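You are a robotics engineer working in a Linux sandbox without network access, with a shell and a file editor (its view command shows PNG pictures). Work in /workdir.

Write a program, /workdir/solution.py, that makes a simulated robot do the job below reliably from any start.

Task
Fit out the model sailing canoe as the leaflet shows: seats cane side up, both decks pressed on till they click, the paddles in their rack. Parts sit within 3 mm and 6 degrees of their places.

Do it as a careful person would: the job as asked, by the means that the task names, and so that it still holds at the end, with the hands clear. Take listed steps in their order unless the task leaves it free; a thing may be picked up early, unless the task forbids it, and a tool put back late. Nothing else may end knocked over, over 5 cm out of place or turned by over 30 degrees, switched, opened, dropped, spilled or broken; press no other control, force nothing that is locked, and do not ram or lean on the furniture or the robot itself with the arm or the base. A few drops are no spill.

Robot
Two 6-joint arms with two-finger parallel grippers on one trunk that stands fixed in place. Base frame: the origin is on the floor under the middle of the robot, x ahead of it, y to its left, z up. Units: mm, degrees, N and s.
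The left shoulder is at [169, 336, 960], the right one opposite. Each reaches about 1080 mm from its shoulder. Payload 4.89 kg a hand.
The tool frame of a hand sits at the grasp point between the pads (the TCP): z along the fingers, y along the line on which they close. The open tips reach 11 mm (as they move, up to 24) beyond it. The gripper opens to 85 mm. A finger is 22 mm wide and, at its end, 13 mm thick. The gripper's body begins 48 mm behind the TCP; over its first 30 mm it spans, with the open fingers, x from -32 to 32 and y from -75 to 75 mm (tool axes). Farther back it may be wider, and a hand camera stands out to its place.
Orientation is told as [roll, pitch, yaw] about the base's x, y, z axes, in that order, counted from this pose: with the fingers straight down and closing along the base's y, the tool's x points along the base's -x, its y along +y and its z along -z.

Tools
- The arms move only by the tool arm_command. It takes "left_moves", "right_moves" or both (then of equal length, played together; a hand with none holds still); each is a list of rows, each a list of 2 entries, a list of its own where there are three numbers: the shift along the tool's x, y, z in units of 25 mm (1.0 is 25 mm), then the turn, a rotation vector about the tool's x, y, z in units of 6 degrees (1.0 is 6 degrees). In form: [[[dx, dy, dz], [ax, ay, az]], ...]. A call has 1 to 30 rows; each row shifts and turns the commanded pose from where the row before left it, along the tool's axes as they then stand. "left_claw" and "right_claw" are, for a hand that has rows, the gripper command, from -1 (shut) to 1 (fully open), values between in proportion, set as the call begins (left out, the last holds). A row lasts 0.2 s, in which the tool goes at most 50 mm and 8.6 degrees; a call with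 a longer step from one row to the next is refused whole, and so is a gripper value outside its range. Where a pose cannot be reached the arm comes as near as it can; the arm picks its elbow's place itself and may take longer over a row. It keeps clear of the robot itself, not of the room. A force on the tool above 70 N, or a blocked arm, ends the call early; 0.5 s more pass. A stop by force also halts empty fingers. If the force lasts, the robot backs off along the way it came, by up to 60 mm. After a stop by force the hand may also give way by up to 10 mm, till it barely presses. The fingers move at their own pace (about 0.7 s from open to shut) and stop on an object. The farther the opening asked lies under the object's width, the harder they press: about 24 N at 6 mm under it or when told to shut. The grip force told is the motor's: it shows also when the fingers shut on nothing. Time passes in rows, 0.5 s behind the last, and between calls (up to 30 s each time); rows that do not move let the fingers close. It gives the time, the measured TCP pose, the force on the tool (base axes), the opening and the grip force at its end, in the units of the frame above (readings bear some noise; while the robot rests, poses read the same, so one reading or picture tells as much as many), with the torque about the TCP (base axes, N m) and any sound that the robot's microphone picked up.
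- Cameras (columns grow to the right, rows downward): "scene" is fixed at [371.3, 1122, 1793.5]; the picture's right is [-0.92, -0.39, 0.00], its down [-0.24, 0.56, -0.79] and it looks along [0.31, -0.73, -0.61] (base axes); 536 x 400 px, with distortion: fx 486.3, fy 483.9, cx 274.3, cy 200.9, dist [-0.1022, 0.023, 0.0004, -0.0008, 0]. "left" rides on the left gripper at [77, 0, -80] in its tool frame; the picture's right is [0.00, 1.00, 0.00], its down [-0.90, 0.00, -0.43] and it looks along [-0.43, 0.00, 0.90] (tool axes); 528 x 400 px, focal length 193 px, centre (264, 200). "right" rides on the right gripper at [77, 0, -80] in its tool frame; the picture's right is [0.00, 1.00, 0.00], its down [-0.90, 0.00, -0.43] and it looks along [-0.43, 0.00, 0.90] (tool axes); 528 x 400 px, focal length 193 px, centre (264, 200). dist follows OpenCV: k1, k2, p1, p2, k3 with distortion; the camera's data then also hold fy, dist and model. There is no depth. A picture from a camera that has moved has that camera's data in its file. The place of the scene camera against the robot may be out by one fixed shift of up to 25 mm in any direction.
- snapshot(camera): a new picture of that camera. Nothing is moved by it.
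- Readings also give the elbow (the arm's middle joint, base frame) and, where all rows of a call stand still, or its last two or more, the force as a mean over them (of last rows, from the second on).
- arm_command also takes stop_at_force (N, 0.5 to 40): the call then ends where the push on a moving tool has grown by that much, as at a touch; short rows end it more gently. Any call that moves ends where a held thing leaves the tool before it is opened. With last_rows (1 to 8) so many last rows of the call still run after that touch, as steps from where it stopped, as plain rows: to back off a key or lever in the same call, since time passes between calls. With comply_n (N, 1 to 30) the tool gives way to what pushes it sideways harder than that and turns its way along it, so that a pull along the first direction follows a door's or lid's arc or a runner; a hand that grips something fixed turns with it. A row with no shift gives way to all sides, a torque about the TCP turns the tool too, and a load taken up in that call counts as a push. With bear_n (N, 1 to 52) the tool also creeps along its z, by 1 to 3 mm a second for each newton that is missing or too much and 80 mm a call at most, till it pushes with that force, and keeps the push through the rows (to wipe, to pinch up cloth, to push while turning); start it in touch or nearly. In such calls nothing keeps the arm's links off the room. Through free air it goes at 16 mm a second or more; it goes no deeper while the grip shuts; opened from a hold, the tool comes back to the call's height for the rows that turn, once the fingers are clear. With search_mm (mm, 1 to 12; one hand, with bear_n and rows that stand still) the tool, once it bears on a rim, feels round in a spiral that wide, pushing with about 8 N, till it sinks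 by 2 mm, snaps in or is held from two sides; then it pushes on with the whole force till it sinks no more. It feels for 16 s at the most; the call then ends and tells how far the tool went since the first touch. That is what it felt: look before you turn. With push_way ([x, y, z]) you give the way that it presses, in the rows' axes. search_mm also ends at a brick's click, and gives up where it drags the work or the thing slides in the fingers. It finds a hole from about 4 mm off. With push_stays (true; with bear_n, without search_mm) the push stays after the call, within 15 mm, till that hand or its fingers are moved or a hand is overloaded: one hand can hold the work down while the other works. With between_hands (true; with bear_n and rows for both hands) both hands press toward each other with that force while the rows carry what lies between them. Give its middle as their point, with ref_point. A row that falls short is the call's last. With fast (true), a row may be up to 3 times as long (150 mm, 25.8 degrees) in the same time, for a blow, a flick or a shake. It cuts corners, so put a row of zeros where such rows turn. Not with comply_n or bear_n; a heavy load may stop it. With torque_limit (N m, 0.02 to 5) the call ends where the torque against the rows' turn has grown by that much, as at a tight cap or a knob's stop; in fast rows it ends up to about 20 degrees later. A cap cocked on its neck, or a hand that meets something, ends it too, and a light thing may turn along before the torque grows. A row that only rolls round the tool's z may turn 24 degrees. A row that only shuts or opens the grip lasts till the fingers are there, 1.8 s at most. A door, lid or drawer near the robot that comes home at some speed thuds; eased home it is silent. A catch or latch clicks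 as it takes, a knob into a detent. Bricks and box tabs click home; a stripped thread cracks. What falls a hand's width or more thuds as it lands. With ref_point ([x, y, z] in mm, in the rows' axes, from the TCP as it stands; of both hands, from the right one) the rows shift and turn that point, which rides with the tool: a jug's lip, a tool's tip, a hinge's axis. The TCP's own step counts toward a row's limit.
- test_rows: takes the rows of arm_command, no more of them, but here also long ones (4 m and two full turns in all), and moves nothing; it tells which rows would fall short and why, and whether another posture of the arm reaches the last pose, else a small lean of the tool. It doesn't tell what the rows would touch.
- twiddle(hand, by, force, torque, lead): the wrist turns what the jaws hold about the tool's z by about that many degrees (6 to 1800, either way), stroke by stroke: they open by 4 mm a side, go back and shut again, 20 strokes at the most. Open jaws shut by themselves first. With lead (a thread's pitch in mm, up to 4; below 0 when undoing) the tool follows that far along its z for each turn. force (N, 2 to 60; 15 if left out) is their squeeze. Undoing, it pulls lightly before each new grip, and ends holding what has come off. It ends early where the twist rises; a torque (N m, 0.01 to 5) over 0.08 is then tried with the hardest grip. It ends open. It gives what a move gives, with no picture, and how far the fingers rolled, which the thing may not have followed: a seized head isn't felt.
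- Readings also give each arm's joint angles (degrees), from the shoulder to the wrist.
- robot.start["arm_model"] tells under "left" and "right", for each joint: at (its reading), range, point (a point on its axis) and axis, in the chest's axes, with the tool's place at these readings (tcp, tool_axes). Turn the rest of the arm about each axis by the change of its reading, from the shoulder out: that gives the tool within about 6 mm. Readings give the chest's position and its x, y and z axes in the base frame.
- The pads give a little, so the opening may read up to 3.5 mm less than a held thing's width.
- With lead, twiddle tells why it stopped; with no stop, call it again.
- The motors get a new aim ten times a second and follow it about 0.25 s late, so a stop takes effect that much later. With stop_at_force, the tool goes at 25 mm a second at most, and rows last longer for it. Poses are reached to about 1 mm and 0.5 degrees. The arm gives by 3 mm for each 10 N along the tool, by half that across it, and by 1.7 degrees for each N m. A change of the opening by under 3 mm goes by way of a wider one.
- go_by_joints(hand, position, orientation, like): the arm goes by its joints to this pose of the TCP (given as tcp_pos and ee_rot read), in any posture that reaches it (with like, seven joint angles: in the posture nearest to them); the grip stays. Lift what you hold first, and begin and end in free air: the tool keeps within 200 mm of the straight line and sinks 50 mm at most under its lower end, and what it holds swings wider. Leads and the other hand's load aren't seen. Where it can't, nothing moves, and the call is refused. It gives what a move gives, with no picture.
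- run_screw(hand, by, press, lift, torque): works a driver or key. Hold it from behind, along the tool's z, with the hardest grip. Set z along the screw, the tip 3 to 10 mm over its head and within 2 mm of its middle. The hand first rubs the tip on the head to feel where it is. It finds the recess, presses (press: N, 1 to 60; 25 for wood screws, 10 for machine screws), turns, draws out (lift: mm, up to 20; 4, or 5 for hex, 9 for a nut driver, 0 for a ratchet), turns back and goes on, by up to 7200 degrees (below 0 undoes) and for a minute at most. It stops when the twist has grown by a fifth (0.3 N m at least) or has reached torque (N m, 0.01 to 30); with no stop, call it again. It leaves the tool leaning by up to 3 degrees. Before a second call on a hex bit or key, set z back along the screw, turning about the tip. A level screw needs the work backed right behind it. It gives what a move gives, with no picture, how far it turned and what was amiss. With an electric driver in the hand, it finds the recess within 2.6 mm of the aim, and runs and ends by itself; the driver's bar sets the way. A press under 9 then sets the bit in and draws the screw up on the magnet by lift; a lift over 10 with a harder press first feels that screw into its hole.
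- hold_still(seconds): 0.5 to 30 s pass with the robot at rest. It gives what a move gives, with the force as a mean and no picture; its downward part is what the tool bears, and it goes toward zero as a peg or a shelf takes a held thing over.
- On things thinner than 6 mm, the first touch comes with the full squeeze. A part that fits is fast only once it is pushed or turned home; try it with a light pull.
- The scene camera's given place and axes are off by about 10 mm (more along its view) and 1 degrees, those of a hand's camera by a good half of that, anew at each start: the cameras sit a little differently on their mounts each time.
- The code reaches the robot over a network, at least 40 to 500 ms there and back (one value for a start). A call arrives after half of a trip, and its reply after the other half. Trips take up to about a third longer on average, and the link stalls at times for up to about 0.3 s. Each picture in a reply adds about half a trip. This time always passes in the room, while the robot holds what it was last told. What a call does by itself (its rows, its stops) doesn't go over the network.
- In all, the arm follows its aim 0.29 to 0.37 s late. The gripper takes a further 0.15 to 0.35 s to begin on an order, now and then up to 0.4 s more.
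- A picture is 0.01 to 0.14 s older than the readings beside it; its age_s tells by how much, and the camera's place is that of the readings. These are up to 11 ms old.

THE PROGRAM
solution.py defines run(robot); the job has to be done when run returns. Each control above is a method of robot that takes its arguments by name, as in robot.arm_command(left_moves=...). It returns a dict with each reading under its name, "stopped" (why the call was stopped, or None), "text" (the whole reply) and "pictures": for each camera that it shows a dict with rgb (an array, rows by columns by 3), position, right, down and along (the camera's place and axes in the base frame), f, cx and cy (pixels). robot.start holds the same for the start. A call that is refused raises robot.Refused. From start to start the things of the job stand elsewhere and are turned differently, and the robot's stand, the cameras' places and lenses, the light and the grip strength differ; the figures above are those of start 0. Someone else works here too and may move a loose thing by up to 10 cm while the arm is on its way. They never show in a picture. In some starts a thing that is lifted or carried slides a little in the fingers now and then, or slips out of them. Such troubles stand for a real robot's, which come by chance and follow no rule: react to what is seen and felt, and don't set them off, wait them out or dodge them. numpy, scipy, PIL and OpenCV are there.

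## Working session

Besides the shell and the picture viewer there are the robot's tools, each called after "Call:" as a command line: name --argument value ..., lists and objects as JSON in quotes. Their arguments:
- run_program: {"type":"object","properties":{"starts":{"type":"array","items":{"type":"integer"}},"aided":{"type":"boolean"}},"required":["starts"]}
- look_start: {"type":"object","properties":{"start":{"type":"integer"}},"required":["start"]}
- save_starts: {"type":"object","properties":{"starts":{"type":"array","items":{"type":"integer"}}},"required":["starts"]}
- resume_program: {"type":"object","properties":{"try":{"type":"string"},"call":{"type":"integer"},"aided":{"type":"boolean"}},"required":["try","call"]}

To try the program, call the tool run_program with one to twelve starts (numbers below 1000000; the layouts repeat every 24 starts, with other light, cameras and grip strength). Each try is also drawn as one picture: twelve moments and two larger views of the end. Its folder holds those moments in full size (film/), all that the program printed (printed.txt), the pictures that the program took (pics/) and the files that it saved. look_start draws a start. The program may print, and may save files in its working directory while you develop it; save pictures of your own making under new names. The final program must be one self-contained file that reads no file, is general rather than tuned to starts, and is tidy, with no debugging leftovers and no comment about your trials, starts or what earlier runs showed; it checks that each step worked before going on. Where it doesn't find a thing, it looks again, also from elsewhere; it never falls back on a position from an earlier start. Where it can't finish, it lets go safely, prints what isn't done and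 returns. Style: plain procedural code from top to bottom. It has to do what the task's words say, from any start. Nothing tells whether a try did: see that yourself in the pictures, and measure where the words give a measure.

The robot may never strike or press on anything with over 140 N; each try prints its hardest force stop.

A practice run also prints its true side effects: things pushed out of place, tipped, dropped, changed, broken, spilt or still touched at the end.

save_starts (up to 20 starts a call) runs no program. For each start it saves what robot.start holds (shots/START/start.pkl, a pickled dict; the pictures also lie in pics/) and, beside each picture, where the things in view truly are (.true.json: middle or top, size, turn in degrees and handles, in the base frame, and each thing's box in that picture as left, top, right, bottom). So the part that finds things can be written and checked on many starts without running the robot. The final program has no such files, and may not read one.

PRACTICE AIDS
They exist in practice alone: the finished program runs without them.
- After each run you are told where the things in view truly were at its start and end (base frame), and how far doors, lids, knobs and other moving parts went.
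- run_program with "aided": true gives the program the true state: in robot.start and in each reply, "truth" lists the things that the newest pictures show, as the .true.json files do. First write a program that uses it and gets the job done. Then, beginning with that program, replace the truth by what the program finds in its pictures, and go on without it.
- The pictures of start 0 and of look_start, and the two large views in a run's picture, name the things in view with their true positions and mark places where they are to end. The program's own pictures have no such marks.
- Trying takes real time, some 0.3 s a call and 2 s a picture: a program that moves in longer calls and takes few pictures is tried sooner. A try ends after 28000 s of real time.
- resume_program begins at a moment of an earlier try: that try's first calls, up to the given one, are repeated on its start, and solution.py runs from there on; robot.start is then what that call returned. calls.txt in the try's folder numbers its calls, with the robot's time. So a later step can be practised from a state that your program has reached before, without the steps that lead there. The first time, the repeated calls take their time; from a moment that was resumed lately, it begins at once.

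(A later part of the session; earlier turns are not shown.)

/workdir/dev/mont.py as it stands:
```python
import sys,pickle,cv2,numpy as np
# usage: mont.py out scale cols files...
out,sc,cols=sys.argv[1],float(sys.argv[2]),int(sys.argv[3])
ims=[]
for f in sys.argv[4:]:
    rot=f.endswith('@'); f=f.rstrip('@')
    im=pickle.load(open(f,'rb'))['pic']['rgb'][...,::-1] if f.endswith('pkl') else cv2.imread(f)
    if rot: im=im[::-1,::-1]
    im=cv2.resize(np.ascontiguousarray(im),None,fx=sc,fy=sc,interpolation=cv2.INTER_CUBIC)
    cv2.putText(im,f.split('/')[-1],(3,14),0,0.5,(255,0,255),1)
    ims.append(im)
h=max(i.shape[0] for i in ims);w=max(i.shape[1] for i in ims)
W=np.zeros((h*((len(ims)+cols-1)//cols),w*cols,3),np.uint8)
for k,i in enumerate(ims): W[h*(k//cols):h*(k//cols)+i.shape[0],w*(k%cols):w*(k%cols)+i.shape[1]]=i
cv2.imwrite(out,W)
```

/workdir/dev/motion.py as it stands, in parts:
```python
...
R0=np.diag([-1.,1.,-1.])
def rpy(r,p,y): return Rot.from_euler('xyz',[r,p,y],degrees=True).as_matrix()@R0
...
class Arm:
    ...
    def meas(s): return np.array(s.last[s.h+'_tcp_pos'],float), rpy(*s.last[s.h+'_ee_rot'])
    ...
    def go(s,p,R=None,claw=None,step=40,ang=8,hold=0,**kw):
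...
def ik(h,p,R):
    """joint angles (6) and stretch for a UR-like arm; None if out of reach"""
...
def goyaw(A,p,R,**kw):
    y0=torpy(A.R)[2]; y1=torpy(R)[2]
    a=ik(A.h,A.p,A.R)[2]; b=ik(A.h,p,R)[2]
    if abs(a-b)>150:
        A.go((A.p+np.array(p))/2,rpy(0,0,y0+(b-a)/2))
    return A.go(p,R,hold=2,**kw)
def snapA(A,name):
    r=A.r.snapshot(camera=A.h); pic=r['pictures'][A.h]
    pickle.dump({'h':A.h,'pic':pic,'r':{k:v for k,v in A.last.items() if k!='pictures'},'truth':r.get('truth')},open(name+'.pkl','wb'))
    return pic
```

Call:
run_program --starts '[4]' --aided true

```text
start 4: the program ran to its end; ended at 169 s after 113 calls; force stops 0; side effects: none; picture: runs/009_start4/film.png
truly, at the start (base frame, mm): short seat middle [830.0, 384.0, 744.0], turned 102.0 degrees; carrying yoke middle [930.0, 274.0, 760.0], turned -77.0 degrees; long seat middle [942.0, 218.0, 760.0], turned -77.0 degrees; mast thwart middle [759.0, 385.0, 744.0], turned -7.0 degrees; floor board middle [911.0, 37.0, 744.0], turned -93.0 degrees; mast middle [947.0, -204.0, 838.0], turned -96.0 degrees; pennant middle [925.0, -405.0, 783.0], turned 84.0 degrees; paddle middle [936.0, -302.0, 811.0], turned -6.0 degrees; paddle middle [932.0, -343.0, 811.0], turned -6.0 degrees; bow deck middle [769.0, -314.0, 752.0], turned -176.0 degrees; stern deck middle [666.0, 313.0, 752.0], turned -119.0 degrees; canoe hull middle [722.0, 10.0, 789.0], turned -90.0 degrees
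truly, at the end (base frame, mm): short seat middle [830.0, 384.0, 744.0], turned 102.0 degrees; carrying yoke middle [930.0, 274.0, 760.0], turned -77.0 degrees; long seat middle [942.0, 218.0, 760.0], turned -77.0 degrees; mast thwart middle [759.0, 385.0, 744.0], turned -7.0 degrees; floor board middle [911.0, 37.0, 744.0], turned -93.0 degrees; mast middle [947.0, -204.0, 838.0], turned -96.0 degrees; pennant middle [925.0, -405.0, 783.0], turned 84.0 degrees; paddle middle [936.0, -302.0, 811.0], turned -6.0 degrees; paddle middle [932.0, -343.0, 811.0], turned -6.0 degrees; bow deck middle [769.0, -314.0, 752.0], turned -176.0 degrees; stern deck middle [666.0, 313.0, 752.0], turned -119.0 degrees; canoe hull middle [722.0, 10.0, 789.0], turned -90.0 degrees; parts rest middle [920.0, 318.0, 748.0], turned -77.0 degrees; canoe leaflet middle [1121.0, 53.0, 873.0], turned -94.0 degrees
.0, 0.0, 0.0, 0.0]
3.5 [-0.1, 0.8, 0.2, 0.0, 0.0, 0.0]
3.0 [-0.6, 0.6, 0.2, 0.0, 0.0, 0.0]
2.5 [-0.1, 0.6, 0.2, 0.0, 0.0, 0.0]
2.0 [-1.0, 1.0, 0.0, 0.0, 0.0, 0.0]
1.5 [-0.6, 0.9, -0.6, 0.0, 0.0, 0.0]
1.0 [-0.1, 0.9, -0.7, 0.0, 0.0, 0.0]
0.5 [0.4, 0.9, -0.7, 0.0, 0.0, 0.0]
0.0 [0.2, 0.8, -1.0, 0.0, 0.0, 0.0]
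ramp 1
0.5 [0.1, 0.2, 0.1, 0.0, 0.0, 0.0]
1.0 [0.9, -0.3, 0.3, 0.0, 0.0, 0.0]
1.5 [0.8, -0.9, 0.4, 0.0, 0.0, 0.0]
2.0 [1.3, -0.4, 0.2, 0.0, 0.0, 0.0]
2.5 [-0.3, -0.4, 0.2, 0.0, 0.0, 0.0]
3.0 [0.1, -0.7, 1.4, 0.0, 0.0, 0.0]
3.5 [-0.4, -0.7, 0.4, 0.0, 0.0, 0.0]
4.0 [0.0, -0.1, -0.5, 0.0, 0.0, 0.0]
3.5 [-0.4, -1.0, -0.5, 0.0, 0.0, 0.0]
3.0 [-0.4, -0.3, 0.7, 0.0, 0.0, 0.0]
2.5 [0.1, -0.9, -0.4, 0.0, 0.0, 0.0]
2.0 [0.0, -0.4, -0.5, 0.0, 0.0, 0.0]
1.5 [0.2, -0.9, -0.2, 0.0, 0.0, 0.0]
1.0 [-0.5, -0.7, -0.4, 0.0, 0.0, 0.0]
0.5 [-0.5, -0.2, -0.4, 0.0, 0.0, 0.0]
0.0 [-0.5, 0.3, -0.4, 0.0, 0.0, 0.0]
ramp 2
0.5 [-0.5, 0.3, -0.9, 0.0, 0.0, 0.0]
1.0 [-0.5, 0.3, -0.2, 0.0, 0.0, 0.0]
1.5 [-0.7, 0.3, 0.2, 0.0, 0.0, 0.0]
2.0 [-0.6, 0.3, -0.7, 0.0, 0.0, 0.0]
2.5 [0.4, -0.3, -0.3, 0.0, 0.0, 0.0]
3.0 [0.3, -0.2, -0.7, 0.0, 0.0, 0.0]
3.5 [0.5, 0.0, -0.4, 0.0, 0.0, 0.0]
4.0 [0.0, -0.9, -0.8, 0.0, 0.0, 0.0]
3.5 [0.1, -0.6, -0.3, 0.0, 0.0, 0.0]
3.0 [-0.3, -0.1, -0.6, 0.0, 0.0, 0.0]
2.5 [-0.4, -0.4, -0.1, 0.0, 0.0, 0.0]
2.0 [-0.1, -0.3, -0.5, 0.0, 0.0, 0.0]
1.5 [-0.1, -0.4, -1.2, 0.0, 0.0, 0.0]
1.0 [0.0, -0.4, -0.7, 0.0, 0.0, 0.0]
0.5 [-0.2, -0.4, -1.2, 0.0, 0.0, 0.0]
0.0 [-0.1, -0.5, -0.7, 0.0, 0.0, 0.0]
same approach
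[-0.3, 0.4, -0.3, 0.0, 0.0, 0.0]
[0.5, 0.9, 1.1, 0.0, 0.0, 0.0]
[-0.2, 0.2, 0.7, 0.0, 0.0, 0.0]
[0.2, 0.1, -0.1, 0.0, 0.0, 0.0]
[-0.7, 0.1, 0.0, 0.0, 0.0, 0.0]
[0.2, -0.3, -0.2, 0.0, 0.0, 0.0]
dither
[-0.1, -0.2, 0.3, 0.0, 0.0, 0.0]
[0.4, 0.2, 0.0, 0.0, 0.0, 0.0]
[1.1, 0.6, -0.5, 0.0, 0.0, 0.0]
[0.7, 0.2, -0.1, 0.0, 0.0, 0.0]
[0.5, 0.3, -0.1, 0.0, 0.0, 0.0]
[1.6, 0.3, 0.5, 0.0, 0.0, 0.0]
[1.4, 0.6, -0.1, 0.0, 0.0, 0.0]
[1.0, -0.1, -0.1, 0.0, 0.0, 0.0]
random from
[-1.8, 0.7, 0.2, 0.0, 0.0, 0.0] [-1.8, 0.6, 0.1, 0.0, 0.0, 0.0]
[-0.1, 1.9, 0.3, 0.0, 0.0, 0.0] [-0.1, 2.0, 0.4, 0.0, 0.0, 0.0]
[1.2, 1.4, -0.3, 0.0, 0.0, 0.0] [1.2, 1.4, -0.3, 0.0, 0.0, 0.0]
[0.8, 0.7, 1.2, 0.0, 0.0, 0.0] [0.8, 0.8, 1.2, 0.0, 0.0, 0.0]
[2.4, 0.7, 0.5, 0.0, 0.0, 0.0] [2.3, 0.7, 0.6, 0.0, 0.0, 0.0]
[3.1, -0.5, 0.9, 0.0, 0.0, 0.0] [3.1, -0.5, 0.8, 0.0, 0.0, 0.0]
[0.8, 0.4, -0.8, 0.0, 0.0, 0.0] [0.8, 0.5, -0.9, 0.0, 0.0, 0.0]
[1.7, -0.4, -0.5, 0.0, 0.0, 0.0] [1.7, -0.5, -0.6, 0.0, 0.0, 0.0]
```

```bash
cd /workdir; cat runs/009_start4/printed.txt
```

```text
zero rows
[-2.6, -1.4, 0.9, 0.0, 0.0, 0.0]
[-2.6, -1.4, 0.9, 0.0, 0.0, 0.0]
[-2.6, -1.3, 0.9, 0.0, 0.0, 0.0]
[-2.6, -1.4, 0.9, 0.0, 0.0, 0.0]
[-2.6, -1.4, 0.9, 0.0, 0.0, 0.0]
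[-2.6, -1.4, 0.9, 0.0, 0.0, 0.0]
[-2.6, -1.4, 0.9, 0.0, 0.0, 0.0]
[-2.6, -1.3, 0.9, 0.0, 0.0, 0.0]
long zero
[-2.6, -1.4, 0.9, 0.0, 0.0, 0.0]
[-2.6, -1.4, 0.9, 0.0, 0.0, 0.0]
[-2.6, -1.4, 0.9, 0.0, 0.0, 0.0]
[-2.6, -1.4, 0.9, 0.0, 0.0, 0.0]
ramp 0
0.5 [-2.4, -0.9, 0.8, 0.0, 0.0, 0.0]
1.0 [-1.9, -0.6, 0.6, 0.0, 0.0, 0.0]
1.5 [-1.4, -0.2, -0.2, 0.0, 0.0, 0.0]
2.0 [-0.9, 0.1, -0.2, 0.0, 0.0, 0.0]
2.5 [-0.4, 0.6, -0.3, 0.0, 0.0, 0.0]
3.0 [-0.2, 0.8, -0.2, 0.0, 0.0, 0.0]
3.5 [-0.8, 0.7, -0.1, 0.0, 0.0, 0.0]
4.0 [-0.5, 1.0, 0.0, 0.0, 0.0, 0.0]
3.5 [-0.1, 0.8, 0.2, 0.0, 0.0, 0.0]
3.0 [-0.6, 0.6, 0.2, 0.0, 0.0, 0.0]
2.5 [-0.1, 0.6, 0.2, 0.0, 0.0, 0.0]
2.0 [-1.0, 1.0, 0.0, 0.0, 0.0, 0.0]
1.5 [-0.6, 0.9, -0.6, 0.0, 0.0, 0.0]
1.0 [-0.1, 0.9, -0.7, 0.0, 0.0, 0.0]
0.5 [0.4, 0.9, -0.7, 0.0, 0.0, 0.0]
0.0 [0.2, 0.8, -1.0, 0.0, 0.0, 0.0]
ramp 1
0.5 [0.1, 0.2, 0.1, 0.0, 0.0, 0.0]
1.0 [0.9, -0.3, 0.3, 0.0, 0.0, 0.0]
1.5 [0.8, -0.9, 0.4, 0.0, 0.0, 0.0]
2.0 [1.3, -0.4, 0.2, 0.0, 0.0, 0.0]
2.5 [-0.3, -0.4, 0.2, 0.0, 0.0, 0.0]
3.0 [0.1, -0.7, 1.4, 0.0, 0.0, 0.0]
3.5 [-0.4, -0.7, 0.4, 0.0, 0.0, 0.0]
4.0 [0.0, -0.1, -0.5, 0.0, 0.0, 0.0]
3.5 [-0.4, -1.0, -0.5, 0.0, 0.0, 0.0]
3.0 [-0.4, -0.3, 0.7, 0.0, 0.0, 0.0]
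2.5 [0.1, -0.9, -0.4, 0.0, 0.0, 0.0]
2.0 [0.0, -0.4, -0.5, 0.0, 0.0, 0.0]
1.5 [0.2, -0.9, -0.2, 0.0, 0.0, 0.0]
1.0 [-0.5, -0.7, -0.4, 0.0, 0.0, 0.0]
0.5 [-0.5, -0.2, -0.4, 0.0, 0.0, 0.0]
0.0 [-0.5, 0.3, -0.4, 0.0, 0.0, 0.0]
ramp 2
0.5 [-0.5, 0.3, -0.9, 0.0, 0.0, 0.0]
1.0 [-0.5, 0.3, -0.2, 0.0, 0.0, 0.0]
1.5 [-0.7, 0.3, 0.2, 0.0, 0.0, 0.0]
2.0 [-0.6, 0.3, -0.7, 0.0, 0.0, 0.0]
2.5 [0.4, -0.3, -0.3, 0.0, 0.0, 0.0]
3.0 [0.3, -0.2, -0.7, 0.0, 0.0, 0.0]
3.5 [0.5, 0.0, -0.4, 0.0, 0.0, 0.0]
4.0 [0.0, -0.9, -0.8, 0.0, 0.0, 0.0]
3.5 [0.1, -0.6, -0.3, 0.0, 0.0, 0.0]
3.0 [-0.3, -0.1, -0.6, 0.0, 0.0, 0.0]
2.5 [-0.4, -0.4, -0.1, 0.0, 0.0, 0.0]
2.0 [-0.1, -0.3, -0.5, 0.0, 0.0, 0.0]
1.5 [-0.1, -0.4, -1.2, 0.0, 0.0, 0.0]
1.0 [0.0, -0.4, -0.7, 0.0, 0.0, 0.0]
0.5 [-0.2, -0.4, -1.2, 0.0, 0.0, 0.0]
0.0 [-0.1, -0.5, -0.7, 0.0, 0.0, 0.0]
same approach
[-0.3, 0.4, -0.3, 0.0, 0.0, 0.0]
[0.5, 0.9, 1.1, 0.0, 0.0, 0.0]
[-0.2, 0.2, 0.7, 0.0, 0.0, 0.0]
[0.2, 0.1, -0.1, 0.0, 0.0, 0.0]
[-0.7, 0.1, 0.0, 0.0, 0.0, 0.0]
[0.2, -0.3, -0.2, 0.0, 0.0, 0.0]
dither
[-0.1, -0.2, 0.3, 0.0, 0.0, 0.0]
[0.4, 0.2, 0.0, 0.0, 0.0, 0.0]
[1.1, 0.6, -0.5, 0.0, 0.0, 0.0]
[0.7, 0.2, -0.1, 0.0, 0.0, 0.0]
[0.5, 0.3, -0.1, 0.0, 0.0, 0.0]
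[1.6, 0.3, 0.5, 0.0, 0.0, 0.0]
[1.4, 0.6, -0.1, 0.0, 0.0, 0.0]
[1.0, -0.1, -0.1, 0.0, 0.0, 0.0]
random from
[-1.8, 0.7, 0.2, 0.0, 0.0, 0.0] [-1.8, 0.6, 0.1, 0.0, 0.0, 0.0]
[-0.1, 1.9, 0.3, 0.0, 0.0, 0.0] [-0.1, 2.0, 0.4, 0.0, 0.0, 0.0]
[1.2, 1.4, -0.3, 0.0, 0.0, 0.0] [1.2, 1.4, -0.3, 0.0, 0.0, 0.0]
[0.8, 0.7, 1.2, 0.0, 0.0, 0.0] [0.8, 0.8, 1.2, 0.0, 0.0, 0.0]
[2.4, 0.7, 0.5, 0.0, 0.0, 0.0] [2.3, 0.7, 0.6, 0.0, 0.0, 0.0]
[3.1, -0.5, 0.9, 0.0, 0.0, 0.0] [3.1, -0.5, 0.8, 0.0, 0.0, 0.0]
[0.8, 0.4, -0.8, 0.0, 0.0, 0.0] [0.8, 0.5, -0.9, 0.0, 0.0, 0.0]
[1.7, -0.4, -0.5, 0.0, 0.0, 0.0] [1.7, -0.5, -0.6, 0.0, 0.0, 0.0]
```

```bash
cd /workdir; cat dev/motion.py > solution.py; cat >> solution.py <<'E'
def run(robot):
    L=Arm(robot,'left')
    Z=[[0,0,0],[0,0,0]]
    def pos(): return np.array(L.last['left_tcp_pos'])
    def rel(d,n=1,**kw):
        L.last=robot.arm_command(left_moves=[[list(R0.T@np.array(d)/25/n),[0,0,0]]]*n+[Z],**kw); return pos()
    P=np.array([640,450,772.])
    L.go(P+[0,0,150],R0);L.go(P+[0,0,10],R0,claw=-0.4)
    def settle(P,tol=0.25):
        for i in range(25):
            e=P-pos()
            if np.abs(e[:2]).max()<tol and abs(e[2])<0.6: return i
            rel(e*0.8)
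        return 99
    for name,n in (('1row',1),('4rows',4),('12rows',12),('28rows',28)):
        out=[];its=[]
        for i in range(8):
            its.append(settle(P));a=pos();out.append(rel([0,0,-4],n)-a)
        print(name,its,np.round(np.std(out,0),2),np.round(np.mean(out,0),2))
    for n in (1,3,8):
      for i in range(4):
        it=settle(P-[0,0,3]);a=pos()
        L.last=robot.arm_command(left_moves=[Z]*n,bear_n=3); t=L.last['time']
        print('bear',n,it,np.round(pos()-a,1),L.last['left_ft_force'],L.last.get('left_mean force'),L.last['stopped'])
        if i==0: print(L.last['text'][:300])
        rel([0,0,5])
    it=settle(P-[0,0,3]);a=pos()
    L.last=robot.arm_command(left_moves=[Z]*3,bear_n=4,search_mm=2);print(pos()-a,L.last['text'])
    rel([0,0,30],2)
E
```

```text
(no output)
```

Call:
run_program --starts '[4]' --aided true

```text
start 4: the program ran to its end; ended at 892 s after 690 calls; force stops 0; side effects: none; picture: runs/010_start4/film.png
truly, at the start (base frame, mm): short seat middle [830.0, 384.0, 744.0], turned 102.0 degrees; carrying yoke middle [930.0, 274.0, 760.0], turned -77.0 degrees; long seat middle [942.0, 218.0, 760.0], turned -77.0 degrees; mast thwart middle [759.0, 385.0, 744.0], turned -7.0 degrees; floor board middle [911.0, 37.0, 744.0], turned -93.0 degrees; mast middle [947.0, -204.0, 838.0], turned -96.0 degrees; pennant middle [925.0, -405.0, 783.0], turned 84.0 degrees; paddle middle [936.0, -302.0, 811.0], turned -6.0 degrees; paddle middle [932.0, -343.0, 811.0], turned -6.0 degrees; bow deck middle [769.0, -314.0, 752.0], turned -176.0 degrees; stern deck middle [666.0, 313.0, 752.0], turned -119.0 degrees; canoe hull middle [722.0, 10.0, 789.0], turned -90.0 degrees
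truly, at the end (base frame, mm): short seat middle [830.0, 384.0, 744.0], turned 102.0 degrees; carrying yoke middle [930.0, 274.0, 760.0], turned -77.0 degrees; long seat middle [942.0, 218.0, 760.0], turned -77.0 degrees; mast thwart middle [759.0, 385.0, 744.0], turned -7.0 degrees; floor board middle [911.0, 37.0, 744.0], turned -93.0 degrees; mast middle [947.0, -204.0, 838.0], turned -96.0 degrees; pennant middle [925.0, -405.0, 783.0], turned 84.0 degrees; paddle middle [936.0, -302.0, 811.0], turned -6.0 degrees; paddle middle [932.0, -343.0, 811.0], turned -6.0 degrees; bow deck middle [769.0, -314.0, 752.0], turned -176.0 degrees; stern deck middle [666.0, 313.0, 752.0], turned -119.0 degrees; parts rest middle [920.0, 318.0, 748.0], turned -77.0 degrees; canoe hull middle [722.0, 10.0, 789.0], turned -90.0 degrees
tcp_pos: [639.8, 449.6, 767.6]
left_ee_rot: [0.1, -0.1, 0.0]
left_ft_force: [-0.9, -0.5, 0.0]
left_ft_torque: [0.02, -0.02, -0.04]
left_finger_gap: 25.3
left_finger_force: 0.0
left_joint angles: [-16.3, 32.0, 0.0, 110.4, 142.6, 90.0, -16.3]
left_elbow: [278.0, 474.8, 1318.3]
right_t
bear 1 5 [-0.1  0.1 -1. ] [-0.3, -0.5, -0.8] None None
bear 1 99 [-0.3  0.1 -0.9] [0.4, -0.6, -0.1] None None
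bear 1 2 [ 0.1  0.  -1.3] [0.4, 0.9, 0.8] None None
bear 3 99 [ 0.1  0.2 -2.9] [0.0, -0.4, 0.1] [0.1, -0.07, 0.15] None
time: 728.5
left_tcp_pos: [639.6, 450.0, 766.3]
left_ee_rot: [0.1, -0.1, 0.0]
left_ft_force: [0.0, -0.4, 0.1]
left_mean force: [0.1, -0.07, 0.15]
left_ft_torque: [0.02, 0.0, 0.0]
left_finger_gap: 25.3
left_finger_force: 0.1
left_joint angles: [-16.3, 32.2, 0.0, 110.5, 142.9, 90.0, -16.3]
left_elbow:
bear 3 99 [ 0.1  0.  -2.6] [0.3, -0.6, 0.1] [0.11, 0.04, -0.02] None
bear 3 21 [ 0.3  0.3 -3.8] [0.6, 0.0, 0.1] [0.08, -0.05, 0.09] None
bear 3 18 [ 0.1 -0.1 -3.1] [-0.5, 0.1, -0.1] [-0.11, -0.04, 0.08] None
bear 8 6 [ 0.2  0.1 -5.2] [-1.7, 0.3, 3.5] [-0.16, 0.03, 1.68] None
time: 821.0
left_tcp_pos: [640.4, 450.2, 763.7]
left_ee_rot: [0.0, -0.1, 0.0]
left_ft_force: [-1.7, 0.3, 3.5]
left_mean force: [-0.16, 0.03, 1.68]
left_ft_torque: [-0.03, 0.07, 0.03]
left_finger_gap: 25.3
left_finger_force: 0.0
left_joint angles: [-16.3, 32.6, 0.0, 110.3, 143.0, 90.0, -16.3]
left_el
bear 8 4 [ 0.1  0.1 -5.3] [-0.3, 0.8, 2.6] [-0.31, -0.22, 1.8] None
bear 8 2 [ 0.2  0.2 -5. ] [-0.9, 0.1, 4.2] [-0.22, 0.09, 1.64] None
bear 8 99 [ 0.3  0.3 -6.1] [-1.0, -0.3, 4.8] [-0.14, -0.23, 1.64] None
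[ 2.   1.2 -4.6] time: 890.5
left_tcp_pos: [642.0, 451.4, 763.9]
left_ee_rot: [0.0, 0.1, -1.2]
left_ft_force: [-1.1, 0.7, 4.4]
left_mean force: [-0.12, -0.14, 3.92]
left_ft_torque: [0.04, 0.03, 0.01]
left_finger_gap: 25.8
left_finger_force: 0.3
left_joint angles: [-16.4, 32.8, 0.0, 109.9, 142.5, 90.0, -17.6]
left_elbow: [281.8, 480.6, 1318.5]
right_tcp_pos: [403.8, -601.1, 1084.9]
right_ee_rot: [0.0, 0.0, 0.0]
right_ft_force: [-0.1, -0.3, 0.3]
right_mean force: [-0.01, 0.0, -0.04]
right_ft_torque: [0.01, -0.04, 0.01]
right_finger_gap: 85.0
right_finger_force: 0.1
right_joint angles: [-47.9, -17.1, 0.0, 112.9, 95.7, 90.0, -47.9]
right_elbow: [-17.7, -320.5, 1363.7]
left joints allow a turn about the tool's z of: [150.0, -190.0]
the left tool went since the first touch: [2.1, 1.3, 0.0]
chest position: [-0.1, 0.0, 959.9]
chest axes: [[1.0, 0.0, 0.0001], [0.0, 1.0, 0.0], [-0.0001, 0.0, 1.0]]
```

```bash
cd /workdir; grep -v -E '^(right|left_joint|left_elbow|chest)' runs/010_start4/printed.txt | cut -c1-400
```

```text
1row [99, 5, 99, 99, 2, 3, 99, 19] [0.6  0.41 0.44] [ 0.23 -0.04 -3.9 ]
4rows [5, 8, 99, 99, 99, 12, 1, 99] [0.48 0.56 0.67] [-0.05 -0.45 -4.15]
12rows [23, 4, 10, 2, 1, 6, 99, 8] [0.29 0.62 0.72] [-0.16 -0.22 -3.3 ]
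28rows [1, 99, 99, 99, 6, 9, 2, 99] [0.43 0.48 0.68] [-0.17 -0.05 -2.9 ]
bear 1 17 [ 0.  -0.4 -1.3] [-0.9, -0.5, 0.0] None None
time: 653.4
left_tcp_pos: [639.8, 449.6, 767.6]
left_ee_rot: [0.1, -0.1, 0.0]
left_ft_force: [-0.9, -0.5, 0.0]
left_ft_torque: [0.02, -0.02, -0.04]
left_finger_gap: 25.3
left_finger_force: 0.0
bear 1 5 [-0.1  0.1 -1. ] [-0.3, -0.5, -0.8] None None
bear 1 99 [-0.3  0.1 -0.9] [0.4, -0.6, -0.1] None None
bear 1 2 [ 0.1  0.  -1.3] [0.4, 0.9, 0.8] None None
bear 3 99 [ 0.1  0.2 -2.9] [0.0, -0.4, 0.1] [0.1, -0.07, 0.15] None
time: 728.5
left_tcp_pos: [639.6, 450.0, 766.3]
left_ee_rot: [0.1, -0.1, 0.0]
left_ft_force: [0.0, -0.4, 0.1]
left_mean force: [0.1, -0.07, 0.15]
left_ft_torque: [0.02, 0.0, 0.0]
left_finger_gap: 25.3
left_finger_force: 0.1
bear 3 99 [ 0.1  0.  -2.6] [0.3, -0.6, 0.1] [0.11, 0.04, -0.02] None
bear 3 21 [ 0.3  0.3 -3.8] [0.6, 0.0, 0.1] [0.08, -0.05, 0.09] None
bear 3 18 [ 0.1 -0.1 -3.1] [-0.5, 0.1, -0.1] [-0.11, -0.04, 0.08] None
bear 8 6 [ 0.2  0.1 -5.2] [-1.7, 0.3, 3.5] [-0.16, 0.03, 1.68] None
time: 821.0
left_tcp_pos: [640.4, 450.2, 763.7]
left_ee_rot: [0.0, -0.1, 0.0]
left_ft_force: [-1.7, 0.3, 3.5]
left_mean force: [-0.16, 0.03, 1.68]
left_ft_torque: [-0.03, 0.07, 0.03]
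left_finger_gap: 25.3
left_finger_force: 0.0
left_el
bear 8 4 [ 0.1  0.1 -5.3] [-0.3, 0.8, 2.6] [-0.31, -0.22, 1.8] None
bear 8 2 [ 0.2  0.2 -5. ] [-0.9, 0.1, 4.2] [-0.22, 0.09, 1.64] None
bear 8 99 [ 0.3  0.3 -6.1] [-1.0, -0.3, 4.8] [-0.14, -0.23, 1.64] None
[ 2.   1.2 -4.6] time: 890.5
left_tcp_pos: [642.0, 451.4, 763.9]
left_ee_rot: [0.0, 0.1, -1.2]
left_ft_force: [-1.1, 0.7, 4.4]
left_mean force: [-0.12, -0.14, 3.92]
left_ft_torque: [0.04, 0.03, 0.01]
left_finger_gap: 25.8
left_finger_force: 0.3
left joints allow a turn about the tool's z of: [150.0, -190.0]
the left tool went since the first touch: [2.1, 1.3, 0.0]
```

```bash
cd /workdir; cat > dev/proto.py <<'E'
Z=[[0,0,0],[0,0,0]]
def tipz(g): return np.interp(g,[0,14,25,34,42,64,85],[24.2,24.2,23.8,23.1,22.1,17.8,10.6])
def claw(g): return g/42.5-1
def Rz(a): return Rot.from_euler('z',a,degrees=True).as_matrix()
def brief(A,tag):
    r=A.last;h=A.h
    extra=[l for l in r['text'].split('\n') if not l.startswith(('left_','right_','chest','time','left joints','right joints'))]
    print(tag,r['time'],r[h+'_tcp_pos'],r[h+'_ee_rot'],'F',r.get(h+'_mean force') or r[h+'_ft_force'],'gap',r[h+'_finger_gap'],r[h+'_finger_force'],extra)
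def sync(A,p,R,n=4,tol=0.5):
    A.go(p,R,hold=1)
    for i in range(n):
        mp,mR=A.meas()
        if np.abs(mp-p).max()<tol and np.degrees(Rot.from_matrix(mR.T@R).magnitude())<0.3: break
        A.p,A.R=mp,mR; A.go(p,R,hold=1)
def bear(A,n,rows=10,**kw):
    A.last=A.r.arm_command(**{A.h+'_moves':[Z]*rows},bear_n=n,push_way=list(A.R.T@[0,0,-1]),**kw);A.p,A.R=A.meas()
def truth(A,name):
    t=A.r.snapshot(camera='scene')['truth']
    print('   truth',[(x['centre'],x['yaw'],x['tilt']) for x in t if x['name']==name])
def job(A,name,c,yaw,c2,yaw2,w,zlow,gyaw,tilt,rimdrop,op=12,lift=110,force=5,search=2,off=(0,0)):
    """c: point of the part (its foot), zlow: height of the lowest finger corner above it"""
    c=np.array(c,float);c2=np.array(c2,float)
    R=rpy(0,-tilt,gyaw)
    corner=np.array([11*np.sign(tilt),0,tipz(w)])
    p=c+[off[0],off[1],zlow]-R@corner
    D=Rz(yaw2-yaw);R2=D@R;p2=c2+D@(p-c)
    print('==',name,ik(A.h,p,R),ik(A.h,p2,R2))
    top=max(A.p[2],p[2]+80,900)
    A.go([A.p[0],A.p[1],top]);goyaw(A,[p[0]-20,p[1],top],R,claw=claw(w+op));sync(A,p+[0,0,25],R)
    A.go(p,R,step=3,stop_at_force=4);sync(A,p,R,2);brief(A,'at')
    A.go(p,R,claw=-1,hold=3);brief(A,'shut');snapA(A,name.replace(' ','')+'0')
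    A.go(p+[0,0,30],R,step=6);A.go(p+[0,0,lift]-[20,0,0],R);snapA(A,name.replace(' ','')+'1');brief(A,'lifted')
    goyaw(A,p2+[0,0,max(60,A.p[2]-p2[2])],R2)
    sync(A,p2+[0,0,rimdrop+3],R2);snapA(A,name.replace(' ','')+'2');brief(A,'over');print('   goal',np.round(p2,1))
    bear(A,3,14);brief(A,'bear')
    if A.p[2]>p2[2]+2.0:
        bear(A,force,5,search_mm=search);brief(A,'search')
    if force>10: bear(A,force,10);brief(A,'press')
    snapA(A,name.replace(' ','')+'3')
    A.go(A.p,claw=claw(w+8),hold=3);A.go(A.p+[0,0,20],step=5);A.go(A.p+[0,0,60]);truth(A,name);snapA(A,name.replace(' ','')+'4')
def run(robot):
    L=Arm(robot,'left');Rr=Arm(robot,'right')
    hx,hy=698,10
    L.go([700,200,1000],R0)
    job(L,'floor board',[911,37,740],-93,[hx,hy,779],-90,26,1.5,-93,20,11,off=(1,25))
    job(L,'short seat',[830,384,740],102,[hx,hy+112,806],90,26,1.2,12,0,8)
    job(L,'carrying yoke',[930,274,756],-77,[hx,hy,806],-90,14,-1,13,0,8)
    job(L,'long seat',[942,218,756],-77,[hx,hy-58,806],-90,26,-1,13,0,8)
    job(L,'mast thwart',[759,385,740],-7,[hx,hy-118,806],-90,20,1.2,83,0,8)
    k=np.array([666,313,740])+Rz(-119)@[2,0,0]
    job(L,'stern deck',k,-119,[hx,hy+177,814],-90,16,7.5,-29,0,5,force=20)
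    L.go([600,400,1000],R0)
    Rr.go([700,-350,1000],R0)
    k=np.array([769,-314,740])+Rz(-176)@[-2,0,0]
    job(Rr,'bow deck',k,-176,[hx,hy-177,814],-90,15,7.5,-86,0,5,force=20)
    Rr.go([740,-350,1000],R0)
E
cat dev/motion.py dev/proto.py > solution.py
```

```text
(no output)
```

Call:
run_program --starts '[4]' --aided true

```text
start 4: the program ran to its end; ended at 322 s after 203 calls; force stops 0; side effects: none; picture: runs/011_start4/film.png
truly, at the start (base frame, mm): short seat middle [830.0, 384.0, 744.0], turned 102.0 degrees; carrying yoke middle [930.0, 274.0, 760.0], turned -77.0 degrees; long seat middle [942.0, 218.0, 760.0], turned -77.0 degrees; mast thwart middle [759.0, 385.0, 744.0], turned -7.0 degrees; floor board middle [911.0, 37.0, 744.0], turned -93.0 degrees; mast middle [947.0, -204.0, 838.0], turned -96.0 degrees; pennant middle [925.0, -405.0, 783.0], turned 84.0 degrees; paddle middle [936.0, -302.0, 811.0], turned -6.0 degrees; paddle middle [932.0, -343.0, 811.0], turned -6.0 degrees; bow deck middle [769.0, -314.0, 752.0], turned -176.0 degrees; stern deck middle [666.0, 313.0, 752.0], turned -119.0 degrees; canoe hull middle [722.0, 10.0, 789.0], turned -90.0 degrees
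truly, at the end (base frame, mm): short seat middle [697.0, 122.0, 813.0], turned 90.0 degrees; carrying yoke middle [698.0, 10.0, 813.0], turned -90.0 degrees; long seat middle [698.0, -48.0, 813.0], turned -90.0 degrees; mast thwart middle [698.0, -108.0, 813.0], turned -90.0 degrees; floor board middle [697.0, 10.0, 784.0], turned -90.0 degrees; mast middle [947.0, -204.0, 838.0], turned -96.0 degrees; pennant middle [925.0, -405.0, 783.0], turned 84.0 degrees; paddle middle [936.0, -302.0, 811.0], turned -6.0 degrees; paddle middle [932.0, -343.0, 811.0], turned -6.0 degrees; bow deck middle [698.0, -169.0, 826.0], turned -91.0 degrees; stern deck middle [698.0, 189.0, 826.0], turned -90.0 degrees; wooden triangle middle [804.0, -525.0, 748.0], turned -42.0 degrees; parts block middle [936.0, -304.0, 751.0], turned -96.0 degrees; wooden circle middle [750.0, -640.0, 748.0], turned -90.0 degrees; wooden square middle [880.0, -630.0, 748.0], turned -66.0 degrees; parts rest middle [920.0, 318.0, 748.0], turned -77.0 degrees
ap 32.0 0.0 []
shut 209.1 [759.5, 384.3, 765.2] [0.1, 0.1, 82.7] F [0.23, -0.02, -0.26] gap 19.9 24.7 []
lifted 212.3 [740.6, 383.8, 875.7] [0.1, 0.1, 82.8] F [0.3, 0.4, 0.3] gap 19.9 24.7 []
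over 218.7 [697.8, -107.8, 841.7] [0.0, -0.1, -0.1] F [-0.4, -0.5, -0.2] gap 19.9 25.4 []
   goal [ 698.  -108.   831.2]
bear 222.4 [697.9, -107.9, 834.2] [0.0, 0.0, -0.1] F [-0.17, 0.06, 1.82] gap 19.9 24.9 []
search 227.8 [696.7, -107.6, 834.5] [0.2, -0.3, -0.1] F [-0.24, -0.05, 4.84] gap 19.9 24.8 ['the left tool went since the first touch: [-1.1, 0.4, 0.1]', 'stopped in row 5 (left hand): it sank and bears again, or is held from two sides; the commanded pose is now the measured one']
   truth [([698.0, -108.0, 813.0], -90.0, 0)]
== stern deck (np.float64(502.81144627870935), np.float64(2.400965468132031), np.float64(-31.40096546813204)) (np.float64(580.0798223803444), np.float64(-8.684053542810748), np.float64(8.684053542810748))
at 249.4 [664.3, 310.4, 771.8] [0.0, 0.0, -28.9] F [-0.8, 1.1, 0.0] gap 27.5 0.1 []
shut 251.4 [664.4, 310.5, 772.3] [0.1, 0.0, -28.9] F [0.12, -0.18, 1.52] gap 16.0 25.3 []
lifted 254.6 [641.0, 311.4, 883.6] [0.0, 0.0, -28.9] F [-1.9, -0.2, -0.2] gap 16.0 24.4 []
over 260.4 [698.3, 187.0, 853.4] [-0.1, 0.0, 0.0] F [0.0, -0.2, 0.7] gap 16.0 25.1 []
   goal [698.  187.  845.6]
bear 264.1 [698.2, 187.1, 846.5] [-0.1, 0.0, 0.0] F [-0.17, -0.01, 1.59] gap 16.0 24.9 ['heard: snap']
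press 266.9 [698.2, 187.1, 846.4] [0.0, -0.1, 0.0] F [-4.4, 1.13, 17.87] gap 16.0 25.1 []
stopped None [698.2 187.1 866.4] [697.  187.9 856.7]
   truth [([698.0, 189.0, 826.0], -90.0, 0)]
== bow deck (np.float64(608.6448507914398), np.float64(-2.2523346601166407), np.float64(-83.74766533988335)) (np.float64(587.171221630505), np.float64(10.372113560694487), np.float64(-10.37211356069449))
at 293.4 [771.0, -313.6, 771.9] [-0.1, 0.0, -85.6] F [-0.5, 0.5, -0.3] gap 27.0 0.2 []
shut 295.4 [770.9, -313.7, 772.5] [-0.2, 0.0, -85.6] F [0.15, 0.15, 1.27] gap 15.4 24.5 []
lifted 298.6 [752.7, -313.4, 883.7] [-0.1, 0.0, -85.6] F [0.0, 0.4, -0.4] gap 15.4 25.0 []
over 308.1 [698.5, -167.4, 854.0] [-0.1, -0.2, 0.1] F [-1.0, 0.6, 0.1] gap 15.4 24.2 []
   goal [ 698.  -167.   845.7]
bear 311.7 [697.9, -166.9, 846.4] [-0.2, -0.2, 0.1] F [-1.05, 0.27, 1.57] gap 15.4 24.8 ['heard: snap']
press 314.5 [697.9, -166.9, 846.2] [-0.1, -0.4, 0.2] F [-5.71, 0.62, 17.78] gap 15.4 24.6 []
stopped None [ 697.9 -166.9  866.2] [ 697.8 -167.   858.1]
   truth [([698.0, -169.0, 826.0], -91.0, 0)]
```

```bash
cd /workdir; cat runs/011_start4/printed.txt | sed 's/np.float64//g' | cut -c1-330
```

```text
== floor board ((790.7375263006265), (-9.399700524461416), (-83.19331986772221)) ((597.754976273785), (-14.588730159371872), (-74.51865005056536))
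at 14.5 [912.2, 59.3, 767.9] [-0.1, -20.0, -92.9] F [0.3, 0.6, 0.3] gap 37.5 0.0 []
shut 16.5 [912.2, 59.3, 768.2] [0.4, -19.9, -93.0] F [0.21, -0.15, 0.56] gap 26.1 24.7 []
lifted 19.7 [893.6, 58.3, 874.3] [0.4, -19.8, -93.0] F [-0.4, 0.3, 0.6] gap 26.1 25.2 []
over 28.0 [697.0, 32.6, 821.4] [0.2, -20.2, -89.9] F [-0.7, 0.4, -0.4] gap 26.1 25.2 []
   goal [697.7  32.8 806.6]
bear 31.6 [697.4, 32.6, 807.3] [0.3, -20.0, -89.9] F [0.13, -0.1, 0.72] gap 26.1 25.1 []
   truth [([698.0, 10.0, 784.0], -90.0, 0)]
== short seat ((660.7728412752305), (7.3341181907426405), (4.66588180925736)) ((601.9833569539754), (-14.0664749149145), (14.066474914914503))
at 51.8 [829.5, 382.8, 764.5] [0.0, 0.1, 12.1] F [-0.6, 0.5, -0.7] gap 38.0 0.1 []
shut 54.0 [829.5, 382.9, 764.6] [0.0, 0.1, 12.1] F [-0.05, 0.12, 0.14] gap 26.1 24.7 []
lifted 57.2 [812.4, 383.1, 874.2] [0.0, 0.1, 12.1] F [-0.1, 0.8, 0.8] gap 26.1 25.0 []
over 66.1 [697.8, 122.0, 842.1] [0.0, 0.2, -0.2] F [-0.3, -0.1, -0.1] gap 26.1 24.6 []
   goal [698.  122.  830.9]
bear 69.8 [697.8, 122.2, 833.5] [0.0, 0.2, -0.2] F [-1.32, 0.13, 1.0] gap 26.1 24.6 []
search 75.4 [696.6, 121.5, 833.6] [0.0, -0.3, -0.3] F [-1.03, 0.11, 4.94] gap 26.1 25.0 ['the left tool went since the first touch: [-1.2, -0.4, 0.2]', 'stopped in row 5 (left hand): it sank and bears again, or is held from two sides; the commanded pose is now the measured one']
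   truth [([698.0, 122.0, 813.0], 90.0, 0)]
== carrying yoke ((774.3511224007327), (-0.7893990157641868), (13.78939901576419)) ((655.9446521986057), (-22.54901956346031), (22.54901956346031))
at 94.8 [929.9, 274.6, 779.2] [-0.1, 0.3, 12.6] F [0.4, -0.2, -0.1] gap 26.1 0.1 []
shut 96.8 [929.9, 274.6, 779.2] [-0.1, 0.3, 12.6] F [-0.04, 0.03, 0.12] gap 14.2 25.0 []
lifted 100.0 [908.8, 275.1, 891.7] [-0.1, 0.3, 12.6] F [0.6, 0.4, 0.4] gap 14.2 24.9 []
over 106.8 [698.4, 10.1, 839.9] [0.0, 0.2, 0.0] F [-0.2, -0.7, 0.1] gap 14.2 24.5 []
   goal [698.   10.  829.2]
bear 110.4 [698.4, 10.1, 832.8] [-0.1, 0.0, -0.1] F [-0.05, 0.12, 1.71] gap 14.2 25.2 []
search 127.6 [697.6, 9.7, 831.6] [-0.1, -0.8, -0.6] F [0.41, -0.27, 4.53] gap 14.2 24.8 ['the left tool went since the first touch: [-0.8, -0.2, -1.0]']
   truth [([698.0, 10.0, 813.0], -90.0, 0)]
== long seat ((797.1746726160292), (-4.383255391710031), (17.383255391710033)) ((688.7730670847835), (-26.51139420853412), (26.51139420853412))
at 149.0 [943.2, 217.7, 778.9] [0.3, 0.3, 13.0] F [0.5, 0.3, -0.1] gap 38.1 0.1 []
shut 151.0 [943.2, 217.8, 779.0] [0.3, 0.3, 13.0] F [0.11, -0.07, -0.01] gap 25.8 24.9 []
lifted 154.2 [922.7, 217.1, 889.1] [0.3, 0.4, 13.0] F [0.6, 0.5, -0.6] gap 25.8 25.1 []
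over 163.4 [698.6, -48.8, 840.1] [-0.1, 0.1, 0.4] F [-0.1, -0.5, 0.3] gap 25.8 24.6 []
   goal [698.  -48.  828.7]
bear 167.1 [698.4, -48.5, 834.2] [0.0, -0.1, 0.2] F [0.48, 1.25, 1.48] gap 25.8 25.0 []
search 184.6 [700.1, -47.6, 831.3] [0.2, 1.0, 0.2] F [-0.1, 0.11, 4.09] gap 25.8 24.4 ['the left tool went since the first touch: [1.7, 0.6, -0.7]']
   truth [([698.0, -48.0, 813.0], -90.0, 0)]
== mast thwart ((588.8213100789192), (8.171656954154875), (74.82834304584513)) ((726.1096693094787), (-30.29889414760261), (30.29889414760261))
at 207.1 [759.5, 384.3, 765.2] [0.1, 0.1, 82.7] F [-0.7, -0.1, -0.7] gap 32.0 0.0 []
shut 209.1 [759.5, 384.3, 765.2] [0.1, 0.1, 82.7] F [0.23, -0.02, -0.26] gap 19.9 24.7 []
lifted 212.3 [740.6, 383.8, 875.7] [0.1, 0.1, 82.8] F [0.3, 0.4, 0.3] gap 19.9 24.7 []
over 218.7 [697.8, -107.8, 841.7] [0.0, -0.1, -0.1] F [-0.4, -0.5, -0.2] gap 19.9 25.4 []
   goal [ 698.  -108.   831.2]
bear 222.4 [697.9, -107.9, 834.2] [0.0, 0.0, -0.1] F [-0.17, 0.06, 1.82] gap 19.9 24.9 []
search 227.8 [696.7, -107.6, 834.5] [0.2, -0.3, -0.1] F [-0.24, -0.05, 4.84] gap 19.9 24.8 ['the left tool went since the first touch: [-1.1, 0.4, 0.1]', 'stopped in row 5 (left hand): it sank and bears again, or is held from two sides; the commanded pose is now the measured one']
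   truth [([698.0, -108.0, 813.0], -90.0, 0)]
== stern deck ((502.81144627870935), (2.400965468132031), (-31.40096546813204)) ((580.0798223803444), (-8.684053542810748), (8.684053542810748))
at 249.4 [664.3, 310.4, 771.8] [0.0, 0.0, -28.9] F [-0.8, 1.1, 0.0] gap 27.5 0.1 []
shut 251.4 [664.4, 310.5, 772.3] [0.1, 0.0, -28.9] F [0.12, -0.18, 1.52] gap 16.0 25.3 []
lifted 254.6 [641.0, 311.4, 883.6] [0.0, 0.0, -28.9] F [-1.9, -0.2, -0.2] gap 16.0 24.4 []
over 260.4 [698.3, 187.0, 853.4] [-0.1, 0.0, 0.0] F [0.0, -0.2, 0.7] gap 16.0 25.1 []
   goal [698.  187.  845.6]
bear 264.1 [698.2, 187.1, 846.5] [-0.1, 0.0, 0.0] F [-0.17, -0.01, 1.59] gap 16.0 24.9 ['heard: snap']
press 266.9 [698.2, 187.1, 846.4] [0.0, -0.1, 0.0] F [-4.4, 1.13, 17.87] gap 16.0 25.1 []
stopped None [698.2 187.1 866.4] [697.  187.9 856.7]
   truth [([698.0, 189.0, 826.0], -90.0, 0)]
== bow deck ((608.6448507914398), (-2.2523346601166407), (-83.74766533988335)) ((587.171221630505), (10.372113560694487), (-10.37211356069449))
at 293.4 [771.0, -313.6, 771.9] [-0.1, 0.0, -85.6] F [-0.5, 0.5, -0.3] gap 27.0 0.2 []
shut 295.4 [770.9, -313.7, 772.5] [-0.2, 0.0, -85.6] F [0.15, 0.15, 1.27] gap 15.4 24.5 []
lifted 298.6 [752.7, -313.4, 883.7] [-0.1, 0.0, -85.6] F [0.0, 0.4, -0.4] gap 15.4 25.0 []
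over 308.1 [698.5, -167.4, 854.0] [-0.1, -0.2, 0.1] F [-1.0, 0.6, 0.1] gap 15.4 24.2 []
   goal [ 698.  -167.   845.7]
bear 311.7 [697.9, -166.9, 846.4] [-0.2, -0.2, 0.1] F [-1.05, 0.27, 1.57] gap 15.4 24.8 ['heard: snap']
press 314.5 [697.9, -166.9, 846.2] [-0.1, -0.4, 0.2] F [-5.71, 0.62, 17.78] gap 15.4 24.6 []
stopped None [ 697.9 -166.9  866.2] [ 697.8 -167.   858.1]
   truth [([698.0, -169.0, 826.0], -91.0, 0)]
```

```bash
cd /workdir; d=runs/011_start4; python3 dev/mont.py pics/m.png 1.2 3 $d/floorboard1.pkl $d/floorboard2.pkl $d/floorboard3.pkl $d/shortseat1.pkl $d/shortseat2.pkl $d/mastthwart2.pkl $d/carryingyoke2.pkl $d/sterndeck2.pkl $d/bowdeck4.pkl
```

```text
(no output)
```

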